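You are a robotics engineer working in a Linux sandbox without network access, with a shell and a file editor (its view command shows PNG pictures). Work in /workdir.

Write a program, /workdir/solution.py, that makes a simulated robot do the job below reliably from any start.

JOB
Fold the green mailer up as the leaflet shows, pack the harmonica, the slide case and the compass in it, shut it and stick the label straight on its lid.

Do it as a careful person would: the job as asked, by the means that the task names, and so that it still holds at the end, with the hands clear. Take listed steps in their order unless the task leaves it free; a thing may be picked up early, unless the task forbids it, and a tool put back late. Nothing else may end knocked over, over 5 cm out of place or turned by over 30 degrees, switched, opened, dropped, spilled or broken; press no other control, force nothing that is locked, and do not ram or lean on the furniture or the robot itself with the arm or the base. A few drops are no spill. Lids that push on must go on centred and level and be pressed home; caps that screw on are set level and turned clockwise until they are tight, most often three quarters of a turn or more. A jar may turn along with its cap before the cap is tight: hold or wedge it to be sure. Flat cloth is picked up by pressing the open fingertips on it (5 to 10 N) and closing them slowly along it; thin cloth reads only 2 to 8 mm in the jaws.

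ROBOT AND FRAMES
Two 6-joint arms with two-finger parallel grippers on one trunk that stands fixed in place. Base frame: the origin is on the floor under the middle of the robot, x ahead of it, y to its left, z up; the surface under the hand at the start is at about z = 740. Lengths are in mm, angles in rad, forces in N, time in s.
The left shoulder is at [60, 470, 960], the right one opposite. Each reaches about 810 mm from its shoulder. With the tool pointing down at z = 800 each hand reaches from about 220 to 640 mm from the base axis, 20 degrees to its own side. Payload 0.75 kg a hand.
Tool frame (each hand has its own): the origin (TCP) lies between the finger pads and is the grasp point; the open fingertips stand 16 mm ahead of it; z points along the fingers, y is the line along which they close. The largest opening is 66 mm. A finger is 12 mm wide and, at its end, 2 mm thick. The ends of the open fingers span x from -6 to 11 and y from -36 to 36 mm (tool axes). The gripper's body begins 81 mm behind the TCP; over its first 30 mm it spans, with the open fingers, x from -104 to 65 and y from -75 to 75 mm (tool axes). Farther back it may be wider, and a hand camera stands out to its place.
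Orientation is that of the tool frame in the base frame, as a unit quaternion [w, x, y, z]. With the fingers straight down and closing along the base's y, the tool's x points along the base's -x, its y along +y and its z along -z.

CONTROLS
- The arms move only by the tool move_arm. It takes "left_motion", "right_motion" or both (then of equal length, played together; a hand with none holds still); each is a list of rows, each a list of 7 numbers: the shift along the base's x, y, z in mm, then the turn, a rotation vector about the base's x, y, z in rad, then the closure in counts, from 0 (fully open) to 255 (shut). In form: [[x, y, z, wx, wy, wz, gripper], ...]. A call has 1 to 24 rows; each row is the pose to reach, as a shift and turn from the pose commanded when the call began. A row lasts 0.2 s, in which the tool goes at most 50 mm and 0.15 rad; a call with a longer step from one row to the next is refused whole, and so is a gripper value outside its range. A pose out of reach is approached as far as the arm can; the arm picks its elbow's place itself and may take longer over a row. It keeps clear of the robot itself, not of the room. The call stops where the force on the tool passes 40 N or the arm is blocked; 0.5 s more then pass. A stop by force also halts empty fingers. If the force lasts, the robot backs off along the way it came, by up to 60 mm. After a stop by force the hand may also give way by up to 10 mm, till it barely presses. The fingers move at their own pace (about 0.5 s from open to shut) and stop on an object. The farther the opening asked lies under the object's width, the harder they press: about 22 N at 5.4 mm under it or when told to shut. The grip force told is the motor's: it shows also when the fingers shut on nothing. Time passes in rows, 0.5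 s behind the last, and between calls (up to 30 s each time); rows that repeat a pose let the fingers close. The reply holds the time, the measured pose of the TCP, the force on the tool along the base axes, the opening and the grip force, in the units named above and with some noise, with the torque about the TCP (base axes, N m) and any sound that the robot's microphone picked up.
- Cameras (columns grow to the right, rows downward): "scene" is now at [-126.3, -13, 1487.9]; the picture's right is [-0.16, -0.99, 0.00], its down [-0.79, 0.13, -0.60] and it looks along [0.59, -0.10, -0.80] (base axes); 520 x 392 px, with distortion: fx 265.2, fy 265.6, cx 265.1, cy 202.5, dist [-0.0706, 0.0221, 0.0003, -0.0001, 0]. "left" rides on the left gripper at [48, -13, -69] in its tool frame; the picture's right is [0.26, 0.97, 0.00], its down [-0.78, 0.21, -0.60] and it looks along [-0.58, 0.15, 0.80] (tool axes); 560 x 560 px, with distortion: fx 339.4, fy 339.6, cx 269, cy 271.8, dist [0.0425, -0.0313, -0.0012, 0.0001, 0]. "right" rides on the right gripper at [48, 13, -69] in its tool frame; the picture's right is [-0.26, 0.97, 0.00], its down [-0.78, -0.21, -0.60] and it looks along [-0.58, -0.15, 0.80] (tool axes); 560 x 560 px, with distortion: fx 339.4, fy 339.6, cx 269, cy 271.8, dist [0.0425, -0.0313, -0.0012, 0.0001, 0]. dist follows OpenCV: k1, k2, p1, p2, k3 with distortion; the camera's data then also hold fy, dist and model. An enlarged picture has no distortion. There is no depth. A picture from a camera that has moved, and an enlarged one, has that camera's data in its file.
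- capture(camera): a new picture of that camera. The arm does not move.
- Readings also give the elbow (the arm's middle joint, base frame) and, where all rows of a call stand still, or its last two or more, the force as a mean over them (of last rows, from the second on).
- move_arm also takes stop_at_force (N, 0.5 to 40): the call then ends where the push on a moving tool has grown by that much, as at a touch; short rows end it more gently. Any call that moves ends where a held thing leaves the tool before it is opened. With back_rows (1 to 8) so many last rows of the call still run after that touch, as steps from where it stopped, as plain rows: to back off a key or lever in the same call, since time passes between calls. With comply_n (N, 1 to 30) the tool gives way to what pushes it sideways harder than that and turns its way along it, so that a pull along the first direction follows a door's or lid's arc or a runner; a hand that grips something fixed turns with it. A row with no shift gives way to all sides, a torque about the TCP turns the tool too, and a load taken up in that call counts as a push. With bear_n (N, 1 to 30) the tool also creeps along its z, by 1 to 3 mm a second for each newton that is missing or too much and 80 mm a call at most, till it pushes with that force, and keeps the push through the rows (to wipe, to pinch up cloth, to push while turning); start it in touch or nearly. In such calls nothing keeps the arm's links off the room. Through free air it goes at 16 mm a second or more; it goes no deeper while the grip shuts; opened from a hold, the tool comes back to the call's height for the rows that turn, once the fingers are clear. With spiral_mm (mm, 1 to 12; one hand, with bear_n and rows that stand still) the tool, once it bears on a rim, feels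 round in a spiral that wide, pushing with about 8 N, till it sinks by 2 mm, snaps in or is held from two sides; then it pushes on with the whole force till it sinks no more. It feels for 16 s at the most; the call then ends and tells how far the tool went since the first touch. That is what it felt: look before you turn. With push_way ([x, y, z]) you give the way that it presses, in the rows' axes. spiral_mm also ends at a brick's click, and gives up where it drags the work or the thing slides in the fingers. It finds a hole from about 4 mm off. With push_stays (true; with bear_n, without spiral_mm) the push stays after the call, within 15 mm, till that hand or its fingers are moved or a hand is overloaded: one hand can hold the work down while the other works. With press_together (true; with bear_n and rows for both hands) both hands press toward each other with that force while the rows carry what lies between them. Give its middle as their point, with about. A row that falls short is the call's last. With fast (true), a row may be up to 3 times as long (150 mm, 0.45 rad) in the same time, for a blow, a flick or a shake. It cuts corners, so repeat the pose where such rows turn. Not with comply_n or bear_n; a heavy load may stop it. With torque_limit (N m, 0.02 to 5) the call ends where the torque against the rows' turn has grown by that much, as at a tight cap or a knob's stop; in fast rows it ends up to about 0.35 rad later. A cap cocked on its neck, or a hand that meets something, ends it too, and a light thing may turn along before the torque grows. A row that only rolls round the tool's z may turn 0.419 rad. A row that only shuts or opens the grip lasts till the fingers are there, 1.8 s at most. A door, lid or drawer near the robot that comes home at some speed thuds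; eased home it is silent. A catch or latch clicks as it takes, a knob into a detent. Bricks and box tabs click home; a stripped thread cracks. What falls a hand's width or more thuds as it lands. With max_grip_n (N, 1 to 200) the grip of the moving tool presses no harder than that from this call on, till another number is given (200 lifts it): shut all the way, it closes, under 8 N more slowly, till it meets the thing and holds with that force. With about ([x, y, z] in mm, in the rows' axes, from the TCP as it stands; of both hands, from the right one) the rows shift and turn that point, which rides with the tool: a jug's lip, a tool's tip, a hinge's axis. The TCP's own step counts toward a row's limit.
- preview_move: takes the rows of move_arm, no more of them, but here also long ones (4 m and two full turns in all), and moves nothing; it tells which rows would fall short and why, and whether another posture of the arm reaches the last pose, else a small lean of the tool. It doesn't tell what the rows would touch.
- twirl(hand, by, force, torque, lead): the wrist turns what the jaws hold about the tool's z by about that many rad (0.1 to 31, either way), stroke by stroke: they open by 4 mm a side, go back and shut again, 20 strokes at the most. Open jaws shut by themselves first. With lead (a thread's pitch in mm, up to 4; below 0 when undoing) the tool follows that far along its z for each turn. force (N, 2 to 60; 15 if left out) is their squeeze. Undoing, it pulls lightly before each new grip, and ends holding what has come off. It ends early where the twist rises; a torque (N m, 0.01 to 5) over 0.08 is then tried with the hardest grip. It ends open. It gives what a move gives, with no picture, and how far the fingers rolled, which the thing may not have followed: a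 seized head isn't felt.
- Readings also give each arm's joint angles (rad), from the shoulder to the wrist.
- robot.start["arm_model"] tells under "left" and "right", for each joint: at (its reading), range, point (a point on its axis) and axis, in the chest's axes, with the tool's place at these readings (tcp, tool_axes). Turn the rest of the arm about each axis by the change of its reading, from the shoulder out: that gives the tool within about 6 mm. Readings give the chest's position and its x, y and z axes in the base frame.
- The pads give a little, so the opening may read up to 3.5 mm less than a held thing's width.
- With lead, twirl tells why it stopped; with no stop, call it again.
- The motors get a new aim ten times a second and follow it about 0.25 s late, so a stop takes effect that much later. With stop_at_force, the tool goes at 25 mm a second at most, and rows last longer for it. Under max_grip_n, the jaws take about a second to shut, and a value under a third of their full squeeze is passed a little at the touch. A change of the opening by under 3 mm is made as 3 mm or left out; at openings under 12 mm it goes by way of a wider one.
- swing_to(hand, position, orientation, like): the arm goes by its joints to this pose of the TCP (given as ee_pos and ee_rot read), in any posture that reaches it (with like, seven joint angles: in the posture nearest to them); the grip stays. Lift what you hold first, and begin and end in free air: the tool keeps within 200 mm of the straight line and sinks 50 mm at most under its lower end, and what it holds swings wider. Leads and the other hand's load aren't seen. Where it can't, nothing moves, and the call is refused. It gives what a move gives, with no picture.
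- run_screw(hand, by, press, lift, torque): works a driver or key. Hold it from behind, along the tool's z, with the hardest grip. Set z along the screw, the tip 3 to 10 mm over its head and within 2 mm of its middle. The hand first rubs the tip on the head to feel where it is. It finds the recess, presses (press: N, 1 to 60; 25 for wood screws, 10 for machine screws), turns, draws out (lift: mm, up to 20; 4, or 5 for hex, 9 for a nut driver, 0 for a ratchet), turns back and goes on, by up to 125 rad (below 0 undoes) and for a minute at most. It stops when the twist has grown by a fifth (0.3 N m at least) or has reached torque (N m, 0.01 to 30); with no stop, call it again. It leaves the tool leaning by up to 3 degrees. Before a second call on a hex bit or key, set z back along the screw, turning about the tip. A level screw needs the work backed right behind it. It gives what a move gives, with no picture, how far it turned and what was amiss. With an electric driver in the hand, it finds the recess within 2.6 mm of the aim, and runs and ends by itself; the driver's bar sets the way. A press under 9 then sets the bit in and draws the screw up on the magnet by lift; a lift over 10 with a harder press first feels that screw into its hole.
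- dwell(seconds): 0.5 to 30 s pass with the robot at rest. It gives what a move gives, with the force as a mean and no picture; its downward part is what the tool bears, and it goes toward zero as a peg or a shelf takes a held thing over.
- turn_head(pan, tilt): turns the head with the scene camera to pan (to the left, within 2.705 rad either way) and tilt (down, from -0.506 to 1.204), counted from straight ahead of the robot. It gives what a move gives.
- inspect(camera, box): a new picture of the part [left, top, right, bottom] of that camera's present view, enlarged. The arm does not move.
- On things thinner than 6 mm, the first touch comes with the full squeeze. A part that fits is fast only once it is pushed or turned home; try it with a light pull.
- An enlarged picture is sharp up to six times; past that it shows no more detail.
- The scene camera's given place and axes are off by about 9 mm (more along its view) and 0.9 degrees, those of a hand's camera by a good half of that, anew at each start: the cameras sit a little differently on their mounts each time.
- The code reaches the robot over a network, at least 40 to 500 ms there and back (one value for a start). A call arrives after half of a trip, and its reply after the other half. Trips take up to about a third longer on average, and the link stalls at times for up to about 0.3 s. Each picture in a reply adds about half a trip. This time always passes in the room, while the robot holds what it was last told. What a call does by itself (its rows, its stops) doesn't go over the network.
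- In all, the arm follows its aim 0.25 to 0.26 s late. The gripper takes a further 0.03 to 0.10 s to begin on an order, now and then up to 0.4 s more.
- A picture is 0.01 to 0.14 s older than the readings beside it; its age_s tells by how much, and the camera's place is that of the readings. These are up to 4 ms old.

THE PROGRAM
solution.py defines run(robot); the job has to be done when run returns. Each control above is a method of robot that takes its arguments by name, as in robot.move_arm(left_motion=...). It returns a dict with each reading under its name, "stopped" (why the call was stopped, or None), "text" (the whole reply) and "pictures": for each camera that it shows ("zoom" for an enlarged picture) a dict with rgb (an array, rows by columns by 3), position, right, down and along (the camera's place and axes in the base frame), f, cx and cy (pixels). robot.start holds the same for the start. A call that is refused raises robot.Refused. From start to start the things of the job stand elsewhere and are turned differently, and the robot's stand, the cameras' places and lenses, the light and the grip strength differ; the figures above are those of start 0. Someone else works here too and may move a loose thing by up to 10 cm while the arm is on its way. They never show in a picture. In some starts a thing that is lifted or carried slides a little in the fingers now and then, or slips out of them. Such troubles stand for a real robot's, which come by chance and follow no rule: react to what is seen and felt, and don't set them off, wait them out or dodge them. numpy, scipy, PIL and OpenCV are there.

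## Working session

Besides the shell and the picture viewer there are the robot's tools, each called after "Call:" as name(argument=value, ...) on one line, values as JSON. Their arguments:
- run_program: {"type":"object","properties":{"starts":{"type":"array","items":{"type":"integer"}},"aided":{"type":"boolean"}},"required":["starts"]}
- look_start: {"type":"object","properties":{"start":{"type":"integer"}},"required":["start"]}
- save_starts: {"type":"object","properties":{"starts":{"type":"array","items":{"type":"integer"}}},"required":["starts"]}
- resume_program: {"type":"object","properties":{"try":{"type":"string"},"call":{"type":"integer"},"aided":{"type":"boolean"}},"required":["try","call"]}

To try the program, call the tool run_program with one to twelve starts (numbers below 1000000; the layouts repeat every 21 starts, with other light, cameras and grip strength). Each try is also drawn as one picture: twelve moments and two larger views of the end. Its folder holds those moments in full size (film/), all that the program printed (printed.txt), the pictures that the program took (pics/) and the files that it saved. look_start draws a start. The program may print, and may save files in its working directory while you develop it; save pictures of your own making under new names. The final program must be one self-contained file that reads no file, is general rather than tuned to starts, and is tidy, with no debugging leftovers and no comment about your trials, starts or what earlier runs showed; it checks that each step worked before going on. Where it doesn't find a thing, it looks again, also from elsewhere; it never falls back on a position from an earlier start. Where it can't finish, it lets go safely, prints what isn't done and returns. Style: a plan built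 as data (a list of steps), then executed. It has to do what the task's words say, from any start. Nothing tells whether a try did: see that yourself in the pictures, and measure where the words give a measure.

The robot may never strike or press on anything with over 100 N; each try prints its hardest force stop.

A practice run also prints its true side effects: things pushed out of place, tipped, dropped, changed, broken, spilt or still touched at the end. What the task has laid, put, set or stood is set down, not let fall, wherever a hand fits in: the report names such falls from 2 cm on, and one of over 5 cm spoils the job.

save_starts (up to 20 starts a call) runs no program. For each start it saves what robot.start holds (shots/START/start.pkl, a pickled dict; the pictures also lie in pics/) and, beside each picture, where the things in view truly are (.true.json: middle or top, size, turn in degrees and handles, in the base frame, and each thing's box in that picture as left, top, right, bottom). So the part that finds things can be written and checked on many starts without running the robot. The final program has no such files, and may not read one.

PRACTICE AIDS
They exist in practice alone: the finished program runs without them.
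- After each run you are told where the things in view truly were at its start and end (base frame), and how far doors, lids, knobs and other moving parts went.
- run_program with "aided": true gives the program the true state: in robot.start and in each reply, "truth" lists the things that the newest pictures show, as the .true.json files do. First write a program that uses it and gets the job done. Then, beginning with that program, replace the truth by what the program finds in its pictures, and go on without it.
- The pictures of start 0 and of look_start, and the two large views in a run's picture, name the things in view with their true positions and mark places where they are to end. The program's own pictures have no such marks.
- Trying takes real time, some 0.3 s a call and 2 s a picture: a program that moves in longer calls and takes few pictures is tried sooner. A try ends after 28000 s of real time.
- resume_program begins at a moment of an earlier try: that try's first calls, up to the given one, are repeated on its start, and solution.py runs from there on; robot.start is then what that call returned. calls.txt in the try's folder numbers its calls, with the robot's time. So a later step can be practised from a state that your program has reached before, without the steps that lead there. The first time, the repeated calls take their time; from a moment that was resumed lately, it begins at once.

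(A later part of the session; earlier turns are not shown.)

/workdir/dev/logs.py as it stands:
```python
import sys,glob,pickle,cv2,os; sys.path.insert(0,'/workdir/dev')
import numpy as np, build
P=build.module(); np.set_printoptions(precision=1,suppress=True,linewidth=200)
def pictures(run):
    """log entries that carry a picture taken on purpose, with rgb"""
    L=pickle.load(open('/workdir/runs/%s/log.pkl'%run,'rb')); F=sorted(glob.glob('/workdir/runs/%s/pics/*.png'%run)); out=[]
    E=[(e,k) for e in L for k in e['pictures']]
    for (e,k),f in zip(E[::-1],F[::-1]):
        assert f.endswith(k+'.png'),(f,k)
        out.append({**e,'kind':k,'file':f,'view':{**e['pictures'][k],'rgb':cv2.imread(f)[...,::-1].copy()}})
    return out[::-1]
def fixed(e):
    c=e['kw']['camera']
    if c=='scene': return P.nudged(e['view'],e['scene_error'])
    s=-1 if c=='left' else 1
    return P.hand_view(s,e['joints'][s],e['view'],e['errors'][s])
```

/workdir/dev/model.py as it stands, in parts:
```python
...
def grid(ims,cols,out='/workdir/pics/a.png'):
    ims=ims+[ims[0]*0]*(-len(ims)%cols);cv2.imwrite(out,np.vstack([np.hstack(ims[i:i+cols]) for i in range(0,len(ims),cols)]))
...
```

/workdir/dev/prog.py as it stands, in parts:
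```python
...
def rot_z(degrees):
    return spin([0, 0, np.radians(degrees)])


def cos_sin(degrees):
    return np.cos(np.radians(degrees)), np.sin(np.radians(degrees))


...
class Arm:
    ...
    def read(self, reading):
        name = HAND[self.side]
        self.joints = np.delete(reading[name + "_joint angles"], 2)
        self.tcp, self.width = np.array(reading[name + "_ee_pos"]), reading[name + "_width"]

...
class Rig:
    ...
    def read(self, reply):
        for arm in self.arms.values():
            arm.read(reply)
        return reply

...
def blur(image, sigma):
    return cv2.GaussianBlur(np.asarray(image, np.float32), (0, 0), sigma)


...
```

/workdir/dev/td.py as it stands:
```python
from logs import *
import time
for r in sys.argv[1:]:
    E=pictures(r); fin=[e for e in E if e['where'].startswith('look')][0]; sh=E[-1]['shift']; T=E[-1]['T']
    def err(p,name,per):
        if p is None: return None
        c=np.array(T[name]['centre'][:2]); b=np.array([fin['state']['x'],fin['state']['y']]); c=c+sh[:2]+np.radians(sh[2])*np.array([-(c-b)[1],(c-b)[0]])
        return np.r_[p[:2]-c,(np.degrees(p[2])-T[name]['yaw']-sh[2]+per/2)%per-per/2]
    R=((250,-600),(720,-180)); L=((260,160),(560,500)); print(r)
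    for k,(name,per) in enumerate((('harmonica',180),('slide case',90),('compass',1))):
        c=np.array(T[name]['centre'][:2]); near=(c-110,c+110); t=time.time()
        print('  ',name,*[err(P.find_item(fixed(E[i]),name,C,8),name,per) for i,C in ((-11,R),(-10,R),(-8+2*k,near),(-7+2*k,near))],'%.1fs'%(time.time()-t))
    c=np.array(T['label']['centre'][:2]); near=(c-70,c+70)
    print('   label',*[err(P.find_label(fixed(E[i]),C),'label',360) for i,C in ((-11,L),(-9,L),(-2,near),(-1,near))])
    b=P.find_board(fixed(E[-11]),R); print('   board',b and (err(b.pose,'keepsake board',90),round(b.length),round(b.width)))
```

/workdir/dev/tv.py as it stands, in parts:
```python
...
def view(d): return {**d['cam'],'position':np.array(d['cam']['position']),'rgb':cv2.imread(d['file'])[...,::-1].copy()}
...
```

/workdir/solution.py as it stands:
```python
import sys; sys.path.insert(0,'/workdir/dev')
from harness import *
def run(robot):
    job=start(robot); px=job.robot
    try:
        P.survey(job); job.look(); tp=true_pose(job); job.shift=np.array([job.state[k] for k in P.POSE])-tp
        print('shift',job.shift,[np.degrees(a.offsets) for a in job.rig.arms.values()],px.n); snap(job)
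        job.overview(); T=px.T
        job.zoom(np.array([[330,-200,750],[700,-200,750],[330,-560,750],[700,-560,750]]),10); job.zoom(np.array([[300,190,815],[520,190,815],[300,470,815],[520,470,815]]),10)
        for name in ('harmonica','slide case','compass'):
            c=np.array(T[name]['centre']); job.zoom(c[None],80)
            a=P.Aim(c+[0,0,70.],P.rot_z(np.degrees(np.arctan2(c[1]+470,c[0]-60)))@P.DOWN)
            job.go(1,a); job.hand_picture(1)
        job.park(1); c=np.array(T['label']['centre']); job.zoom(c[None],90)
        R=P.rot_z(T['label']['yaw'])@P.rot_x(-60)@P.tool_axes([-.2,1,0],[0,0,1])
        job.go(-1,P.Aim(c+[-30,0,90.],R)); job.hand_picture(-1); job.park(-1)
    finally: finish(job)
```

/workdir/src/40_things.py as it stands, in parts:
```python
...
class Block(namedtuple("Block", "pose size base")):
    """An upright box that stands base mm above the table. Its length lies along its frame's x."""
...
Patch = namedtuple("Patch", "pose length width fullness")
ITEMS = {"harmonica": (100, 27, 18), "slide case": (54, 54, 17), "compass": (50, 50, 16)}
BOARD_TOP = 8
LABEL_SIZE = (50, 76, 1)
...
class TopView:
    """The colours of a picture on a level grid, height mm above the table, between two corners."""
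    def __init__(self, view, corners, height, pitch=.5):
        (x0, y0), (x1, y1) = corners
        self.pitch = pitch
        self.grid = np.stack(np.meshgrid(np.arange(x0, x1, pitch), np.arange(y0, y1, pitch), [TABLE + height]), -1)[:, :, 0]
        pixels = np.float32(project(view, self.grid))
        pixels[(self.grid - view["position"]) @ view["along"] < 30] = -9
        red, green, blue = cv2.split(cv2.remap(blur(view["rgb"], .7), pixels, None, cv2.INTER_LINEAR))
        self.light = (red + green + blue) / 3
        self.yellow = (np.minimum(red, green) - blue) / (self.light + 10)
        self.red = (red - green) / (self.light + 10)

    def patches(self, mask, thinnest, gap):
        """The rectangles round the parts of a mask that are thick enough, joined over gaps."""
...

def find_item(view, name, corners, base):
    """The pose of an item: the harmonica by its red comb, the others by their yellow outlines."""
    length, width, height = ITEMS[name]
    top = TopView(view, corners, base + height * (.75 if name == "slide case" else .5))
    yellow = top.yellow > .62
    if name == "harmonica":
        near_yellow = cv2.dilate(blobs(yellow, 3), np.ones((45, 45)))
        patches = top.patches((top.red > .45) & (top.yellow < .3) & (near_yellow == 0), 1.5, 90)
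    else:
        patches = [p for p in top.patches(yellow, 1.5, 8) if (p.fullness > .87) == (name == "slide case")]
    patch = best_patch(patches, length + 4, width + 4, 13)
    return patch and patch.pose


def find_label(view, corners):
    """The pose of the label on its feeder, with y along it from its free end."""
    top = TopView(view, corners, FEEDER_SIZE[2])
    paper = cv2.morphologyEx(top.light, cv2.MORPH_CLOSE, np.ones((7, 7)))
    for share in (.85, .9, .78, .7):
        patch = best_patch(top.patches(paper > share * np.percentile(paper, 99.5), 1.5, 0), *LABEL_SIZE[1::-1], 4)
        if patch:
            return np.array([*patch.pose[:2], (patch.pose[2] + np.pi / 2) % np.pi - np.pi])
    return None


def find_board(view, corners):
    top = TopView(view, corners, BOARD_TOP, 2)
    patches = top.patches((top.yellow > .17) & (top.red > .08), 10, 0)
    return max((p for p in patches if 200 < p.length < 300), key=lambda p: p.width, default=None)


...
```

View /workdir/pics/a.png

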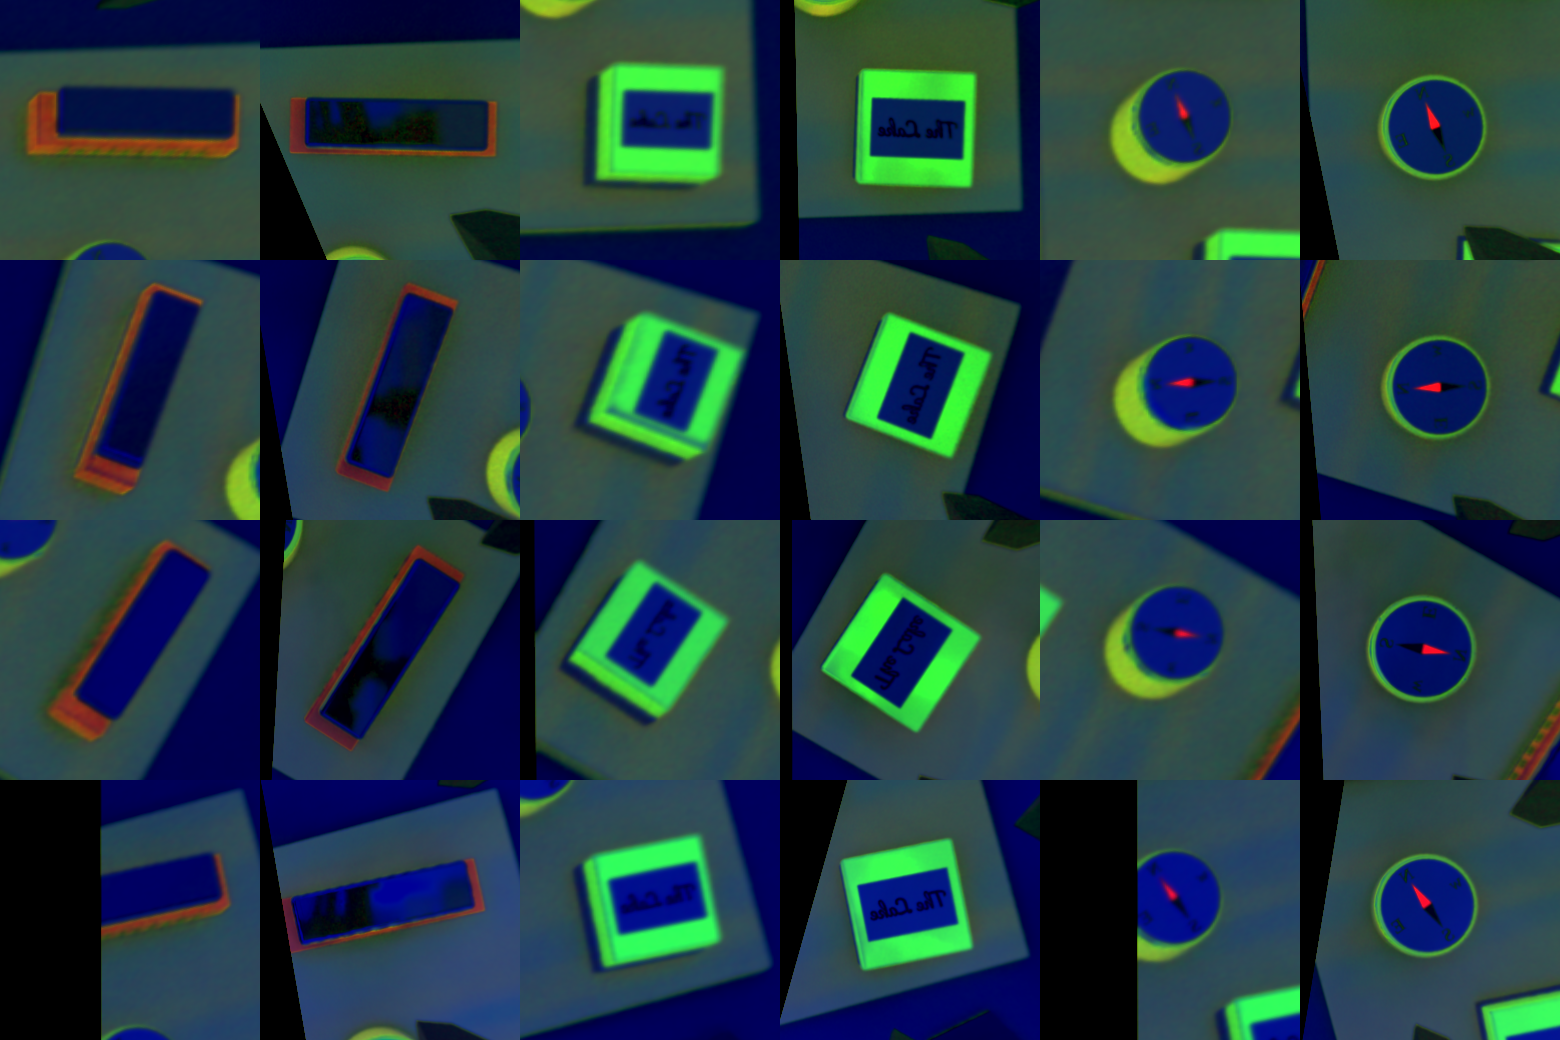

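```bash
cd /workdir; python3 - <<'E'
s=open('src/40_things.py').read()
a=s.index('def find_item'); b=s.index('def find_label')
s=s[:a]+'''def draw_item(item, yaw, slant, pitch):
    """An item's coloured rim and sides as a view with this slant shows them at the level of its top."""
    def outline(size):
        corners = [cos_sin(a) for a in range(0, 360, 10)] if item.round else [(1, 1), (-1, 1), (-1, -1), (1, -1)]
        return (np.array(corners) * size[:2] / 2) @ rot_z(yaw)[:2, :2].T

    half = int((max(item.size) / 2 + 18) / pitch)
    image = np.zeros((2 * half + 1, 2 * half + 1), np.uint8)
    for points, value in ((np.vstack([outline(item.size) + slant * d for d in item.coloured]), 1), (outline(item.inset), 0)):
        cv2.fillConvexPoly(image, cv2.convexHull(np.int32((points / pitch + half) * 16)), value, shift=4)
    return blur(image, 1)


def match_item(view, item, corners, base, yaws, pitch):
    """How well, and at which pose, an item's drawing fits between two corners."""
    top = TopView(view, corners, base + item.size[2], pitch)
    colour = blur(np.clip(item.colour(top), 0, 1), 1)
    ray = view["position"] - top.grid.mean((0, 1))
    fits = []
    for yaw in yaws:
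        drawing = draw_item(item, yaw, ray[:2] / ray[2], pitch)
        half = len(drawing) // 2
        shared, own = (cv2.filter2D(a, -1, b, borderType=cv2.BORDER_CONSTANT) for a, b in (
            (colour, drawing), (colour ** 2, np.float32(blur(drawing, 4 / pitch) > .01))))
        scores = 2 * shared / (own + (drawing ** 2).sum())
        at = np.unravel_index(scores.argmax(), scores.shape)
        fits.append((scores[at], *top.grid[at][:2], np.radians(yaw)))
    return max(fits)


def find_item(view, name, corners):
    """An item as a block that lies on the board or on the table, or None."""
    item, base = ITEMS[name], BOARD_TOP
    _, *place, yaw = match_item(view, item, corners, base, range(0, 1 if item.round else 180, 6), 1.5)
    near = np.array(place) + np.outer([-1, 1], [1, 1]) * (max(item.size) / 2 + 20)
    if TopView(view, near, base, 2).wood.mean() < .2:
        base = 0
    yaws = [0] if item.round else np.degrees(yaw) + np.arange(-6, 7)
    score, *pose = match_item(view, item, near, base, yaws, .5)
    print('%.2f'%score,end=' ')
    return Block(np.array(pose), item.size, base) if score > .3 else None


'''+s[b:]
s=s.replace('''ITEMS = {"harmonica": (100, 27, 18), "slide case": (54, 54, 17), "compass": (50, 50, 16)}
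''','''Item = namedtuple("Item", "size round inset coloured colour")
ITEMS = {
    "harmonica": Item((100, 27, 18), False, (90, 24), (3, 15), lambda top: (top.red - .8 * top.yellow - .05) / .15),
    "slide case": Item((54, 54, 17), False, (45, 30), (0, 10), lambda top: (top.yellow - top.red - .3) / .3),
    "compass": Item((50, 50, 16), True, (46, 46), (0, 16), lambda top: (top.yellow + top.red - .6) / .25),
}
''')
s=s.replace('''        self.red = (red - green) / (self.light + 10)
''','''        self.red = (red - green) / (self.light + 10)
        self.wood = (self.yellow > .15) & (self.red > .07)
''').replace("top.patches((top.yellow > .17) & (top.red > .08), 10, 0)","top.patches(top.wood, 10, 0)")
open('src/40_things.py','w').write(s)
s=open('dev/td.py').read()
s=s.replace("P.find_item(fixed(E[i]),name,C,8)","getattr(P.find_item(fixed(E[i]),name,C),'pose',None)")
open('dev/td.py','w').write(s)
E
python3 dev/td.py 071_start0 071_start3 071_start6 071_start17 | grep -v 'label\|board'
```

```text
071_start0
0.49 0.80 0.80 0.70    harmonica [ -3. -26. -37.] [ 3. -4. -2.] [ 3. -4. -2.] [ 4.  -2.5 -1. ] 1.7s
0.68 0.90 0.91 0.93    slide case [ 6.9 -1.  -1. ] [ 1.9 -1.5  0. ] [ 1.9 -1.5  0. ] [ 1.4 -1.   0. ] 1.3s
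0.78 0.92 0.94 0.71    compass [ 1.4 -0.5  0. ] [ 1.9 -3.   0. ] [ 2.4 -3.   0. ] [ 0.9 -1.5  0. ] 0.1s
071_start3
0.53 0.76 0.77 0.55    harmonica [26.  14.1 36.7] [ 2.5 -2.4  1.7] [ 2.5 -2.9  1.7] [ 2.5 -4.4  0.7] 1.5s
0.68 0.88 0.91 0.88    slide case [ 6.2 -2.9  0.7] [ 2.2 -1.4  1.7] [ 1.7 -1.9  1.7] [ 0.2 -3.9  0.7] 1.3s
0.74 0.89 0.91 0.64    compass [ 1.8  0.1 -0.3] [ 2.3 -1.4 -0.3] [ 1.8 -1.4 -0.3] [ 2.3 -2.9 -0.3] 0.1s
071_start6
0.38 0.82 0.83 0.81    harmonica [20.5 10.8 29.6] [ 5.  -3.2  1.6] [ 4.5 -3.2  1.6] [1.5 1.8 0.6] 1.5s
0.73 0.92 0.93 0.95    slide case [ 3.7 -3.3  1.6] [ 1.2 -2.8  1.6] [ 1.2 -2.8  1.6] [-1.8  1.7  0.6] 1.3s
0.59 0.87 0.86 0.73    compass [ 2.1 -1.3 -0.4] [ 2.6 -3.3 -0.4] [ 2.6 -4.3 -0.4] [-0.4  1.2 -0.4] 0.1s
071_start17
0.30 0.45 0.81 0.59    harmonica None [-1.6 -2.4 -0.4] [ 2.4 -4.4 -0.4] [ 4.4 -4.4  0.6] 1.5s
0.72 0.93 0.93 0.91    slide case [ 4.6 -1.7  0.6] [ 1.1 -2.7  0.6] [ 1.1 -2.7 -0.4] [-0.4 -2.2  0.6] 1.3s
0.47 0.59 0.91 0.63    compass [71.9 21.6 -0.4] [64.4 66.6 -0.4] [ 1.9 -3.4 -0.4] [ 0.9 -2.4 -0.4] 0.1s
```

```bash
cd /workdir; cat > dev/tf.py <<'E'
from logs import *
import itertools
D=[]
for r in sys.argv[1:]:
    E=pictures(r); T=E[-1]['T']; sh=E[-1]['shift']
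    for k,name in enumerate(P.ITEMS):
        for i in (-8+2*k,-7+2*k): D.append((name,fixed(E[i]),np.array(T[name]['centre'][:2])+sh[:2],T[name]['yaw']+sh[2],i%2))
def score(name,it):
    S=[(hand,P.match_item(v,it,(c-72,c+72),8,[y],.5)[0]) for n,v,c,y,hand in D if n==name]; return np.array([np.mean([s for h,s in S if h==k]) for k in (0,1)])
for name,it in P.ITEMS.items():
    x=np.array([*it.inset,*it.coloured,*it.size[:2]],float)
    mk=lambda x:it._replace(inset=tuple(x[:2]) if not it.round else (x[0],x[0]),coloured=tuple(x[2:4]),size=(x[4],x[5] if not it.round else x[4],it.size[2]))
    best=score(name,mk(x)).sum()
    for rep in range(3):
        for k in range(6):
            for d in (1,-1):
                while True:
                    y=x.copy(); y[k]+=d; s=score(name,mk(y)).sum()
                    if s>best+1e-3: x,best=y,s
                    else: break
    print(name,x,score(name,mk(x))*100)
E
python3 dev/tf.py 071_start0 071_start3 071_start6 071_start17
```

```text
harmonica [ 97.  29.  10.  15. 101.  25.] [94.5 89.1]
slide case [44. 27.  1.  7. 53. 52.] [98.5 98.1]
compass [49. 46.  0. 16. 48. 50.] [94.9 90.5]
```

```bash
cd /workdir; python3 - <<'E'
s=open('src/40_things.py').read()
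s=s.replace('''    for points, value in ((np.vstack([outline(item.size) + slant * d for d in item.coloured]), 1), (outline(item.inset), 0)):
''','''    for size, depths, value in ((item.size, item.coloured, 1), (item.inset, (0, item.coloured[0]), 0)):
        points = np.vstack([outline(size) + slant * depth for depth in depths])
''').replace("(90, 24), (3, 15)","(86, 23), (5, 13)").replace("(45, 30), (0, 10)","(44, 27), (0, 7)").replace("(46, 46), (0, 16)","(47, 47), (1, 16)")
s=s.replace("        half = len(drawing) // 2\n","")
open('src/40_things.py','w').write(s)
E
python3 dev/td.py 071_start0 071_start3 071_start6 071_start17 | grep -v 'label\|board'
```

```text
071_start0
0.54 0.92 0.90 0.76    harmonica [ -2.5 -26.  -37. ] [ 2.5 -5.   0. ] [ 2.5 -5.  -1. ] [ 1.  -2.5  0. ] 1.6s
0.71 0.96 0.97 0.97    slide case [ 4.4 -0.5 -2. ] [ 1.4 -1.5  0. ] [ 0.9 -1.5  0. ] [ 0.9 -1.   0. ] 1.3s
0.85 0.97 0.96 0.73    compass [ 2.4 -1.   0. ] [ 2.9 -3.5  0. ] [ 3.4 -4.   0. ] [ 3.4 -1.5  0. ] 0.1s
071_start3
0.50 0.89 0.90 0.70    harmonica [24.  11.6 33.7] [ 2.  -1.9  0.7] [ 2.  -1.9  0.7] [ 1.  -1.9  0.7] 1.5s
0.71 0.94 0.97 0.94    slide case [ 4.2 -0.9 -0.3] [ 1.7 -1.4 -0.3] [ 1.2 -1.9 -0.3] [ 0.2 -3.9  0.7] 1.3s
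0.83 0.96 0.95 0.72    compass [ 2.8 -0.4 -0.3] [ 2.8 -1.9 -0.3] [ 3.3 -2.4 -0.3] [ 3.3 -2.9 -0.3] 0.1s
071_start6
0.39 0.92 0.91 0.90    harmonica [20.  10.3 29.6] [ 5.5 -3.2  0.6] [ 4.5 -2.2  0.6] [1.5 1.8 0.6] 1.4s
0.75 0.95 0.97 0.97    slide case [ 2.2 -1.8  1.6] [ 1.2 -2.3  0.6] [ 0.7 -2.3  0.6] [-1.8  1.7  0.6] 1.3s
0.67 0.94 0.91 0.74    compass [ 3.1 -1.8 -0.4] [ 3.1 -3.8 -0.4] [ 3.1 -4.8 -0.4] [ 0.6  0.7 -0.4] 0.1s
071_start17
0.35 0.57 0.92 0.59    harmonica [ -3.6 -17.9 -22.4] [-0.1 -4.4  0.6] [ 1.4 -4.9 -0.4] [-1.6 -2.9  0.6] 1.5s
0.72 0.98 0.98 0.95    slide case [ 3.1 -1.2 -0.4] [ 0.6 -2.2 -0.4] [ 0.6 -2.2  0.6] [-0.9 -2.2  0.6] 1.3s
0.48 0.55 0.94 0.67    compass [73.4 21.1 -0.4] [64.4 66.1 -0.4] [ 2.4 -3.9 -0.4] [ 3.4 -2.4 -0.4] 0.1s
```

```bash
cd /workdir; for r in 029 030 031 032 033 034 041 051 052 055 057 060 064 065; do echo "== $r"; sed -n '3,$p' runs/${r}_start11/solution.py | grep -v 'finally\|try:' | sed 's/g.mute=([^)]*)//' | cut -c1-330; done; cat runs/031_start11/printed.txt | cut -c1-130
```

```text
== 029
def run(robot):
    g=Rig(robot); g.resume('021_start11',99)
        g.F['right']=np.zeros(3); shift(g,'right',Z*60); unhold(g,'left'); sync(g); back(g); sync(g)
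== 030
def run(robot):
    g=Rig(robot); g.resume('029_start11',125)
        sync(g); drag(g,(360,0,-np.pi/2)); park(g,'right'); back2(g); sync(g)
== 031
def run(robot):
    g=Rig(robot); g.resume('029_start11',125)
        sync(g); drag(g,(360,0,-np.pi/2)); park(g,'right'); back2(g); sync(g)
== 032
def run(robot):
    g=Rig(robot); g.resume('031_start11',131)
        sync(g); park(g,'right'); hold(g,'left',(0,20),ori(258,28,170),18); h='right'
        fly(g,h,*corner(22,0,22,45,x=200,dz=100)[:2],flip=True); sync(g); mv(g,h,corner(22,0,22,45,x=180,r=41,dz=10),corner(22,0,22,45,x=120,r=41),v=20); g.settle([h])
        back2(g); sync(g); peek(g)
== 033
def run(robot):
    g=Rig(robot); g.resume('032_start11',154)
        sync(g); shift(g,'right',Z*60); ears(g,1); ears(g,-1)
== 034
def run(robot):
    g=Rig(robot); g.resume('033_start11',193)
        sync(g); park(g,'right'); holdin(g,1); sync(g); raise_side(g,1); roll(g,1)
== 041
def run(robot):
    g=Rig(robot); g.resume('037_start11',228); 
        shift(g,'right',(20,0,60)); unhold(g,'left',120); hold(g,'left',(-132,-10),ori(200,22,0),14); roll3(g,1)
== 051
def run(robot):
    g=Rig(robot); g.resume('049_start11',297); 
    s=-1; h,o=hands(s)
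        peek(g); sync(g); P=grab(g,s); carry(g,o,(365,-70,-np.pi/2)); peek(g,'carried'); say(g,'',o)
        mv(g,o,P(35,0,(-3,0,-6))); peek(g); sync(g)
        sweep2(g,s); brace(g,o,(-2,0,-6)); roll6(g,s)
== 052
def run(robot):
    g=Rig(robot); g.resume('049_start11',297); 
    s=-1; h,o=hands(s)
        peek(g); sync(g); P=grab(g,s); carry(g,o,(365,-70,-np.pi/2)); peek(g,'carried'); say(g,'',o)
        mv(g,o,P(42,0,(-3,0,-6))); peek(g); sync(g)
        sweep2(g,s); brace(g,o,(-2,0,-6)); roll6(g,s)
== 055
def run(robot):
    g=Rig(robot); g.resume('052_start11',308); 
    s=-1; h,o=hands(s)
        sync(g); brace(g,o,(0,0,-6)); refold(g,s); sync(g); sweep2(g,s); roll6(g,s)
== 057
def run(robot):
    g=Rig(robot); g.resume('055_start11',316); 
    s=-1; h,o=hands(s)
        sync(g); brace(g,o,(0,0,-9)); sweep3(g,s); brace(g,o,(-1,0,-9)); roll6(g,s)
== 060
def run(robot):
    g=Rig(robot); g.resume('059_start11',347); 
    s=-1; h,o=hands(s)
        clamp(g,s); p,R=here(g,o); mv(g,o,(p,R,40),hold=1); mv(g,o,(p+Z*70,R,40),v=25); tuck(g,s)
== 064
def run(robot):
    g=Rig(robot); g.resume('063_start11',378); 
        shift(g,'left',(-90,0,60)); shift(g,'right',(30,-40,50)); sync(g)
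        hold2(g,'right',F=10); carry(g,'right',np.r_[368,0,-np.pi/2]+g.shift,(0,0,-10)); peek(g,'moved'); sync(g)
        p,R=here(g,'right'); mv(g,'right',(p,R,66,-Z*22))
        wing(g,-1); shift(g,'left',(-90,0,30)); unhold2(g,'right')
        enter2(g,'left'); peek(g); sync(g); hold2(g,'left'); wing(g,1); shift(g,'right',(90,0,30)); unhold2(g,'left'); peek(g,'end')
== 065
def run(robot):
    g=Rig(robot); g.resume('064_start11',416); 
        sync(g); enter2(g,'right'); hold2(g,'right',F=20); carry(g,'right',np.r_[382,-95,-np.pi/2]+g.shift,(0,0,-20)); peek(g,'moved'); sync(g); print(here(g,'right')[0])
        wing(g,-1); shift(g,'left',(-90,0,30)); unhold2(g,'right'); peek(g); sync(g)
        packall(g); mv(g,'right',((270,-70,200),RC),v=40); sync(g)
        flap(g,102)
131 drag box 367,3,742,-89/0 F=84? lfe=-7 rfe=-7 B=49? rbe=32
137 behind box 367,3,742,-89/0 F=84 lfe=-7 rfe=-7? B=46 rbe=32 | r w1/0 e[-0.9  0.2 -4.6] f[  3 -10   4]
138 top box 367,3,746,-89/2 F=84 lfe=-7 lo=2 rfe=-7 B=46? lt=1 lbe=-1 L=68 rbe=32? rw=1 | r w1/0 e[1.5 2.6 1.3] f[-4  8 -1]
140 held box 367,3,745,-89/2 F=84 lfe=-7 lo=1 rfe=-7 B=46? lt=1 lbe=-1 L=67 rbe=32? rw=1 | r w1/0 e[1.1 0.2 2.2] f[-1  2  0]
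141 off box 367,3,742,-89/0 F=84 lfe=-7 rfe=-7? B=61 lt=1 lbe=-1 ri=1 L=67? rbe=26 rw=1 | r w1/0 e[-1.1 -0.2 -3.1] f[-2 11 -5]
```

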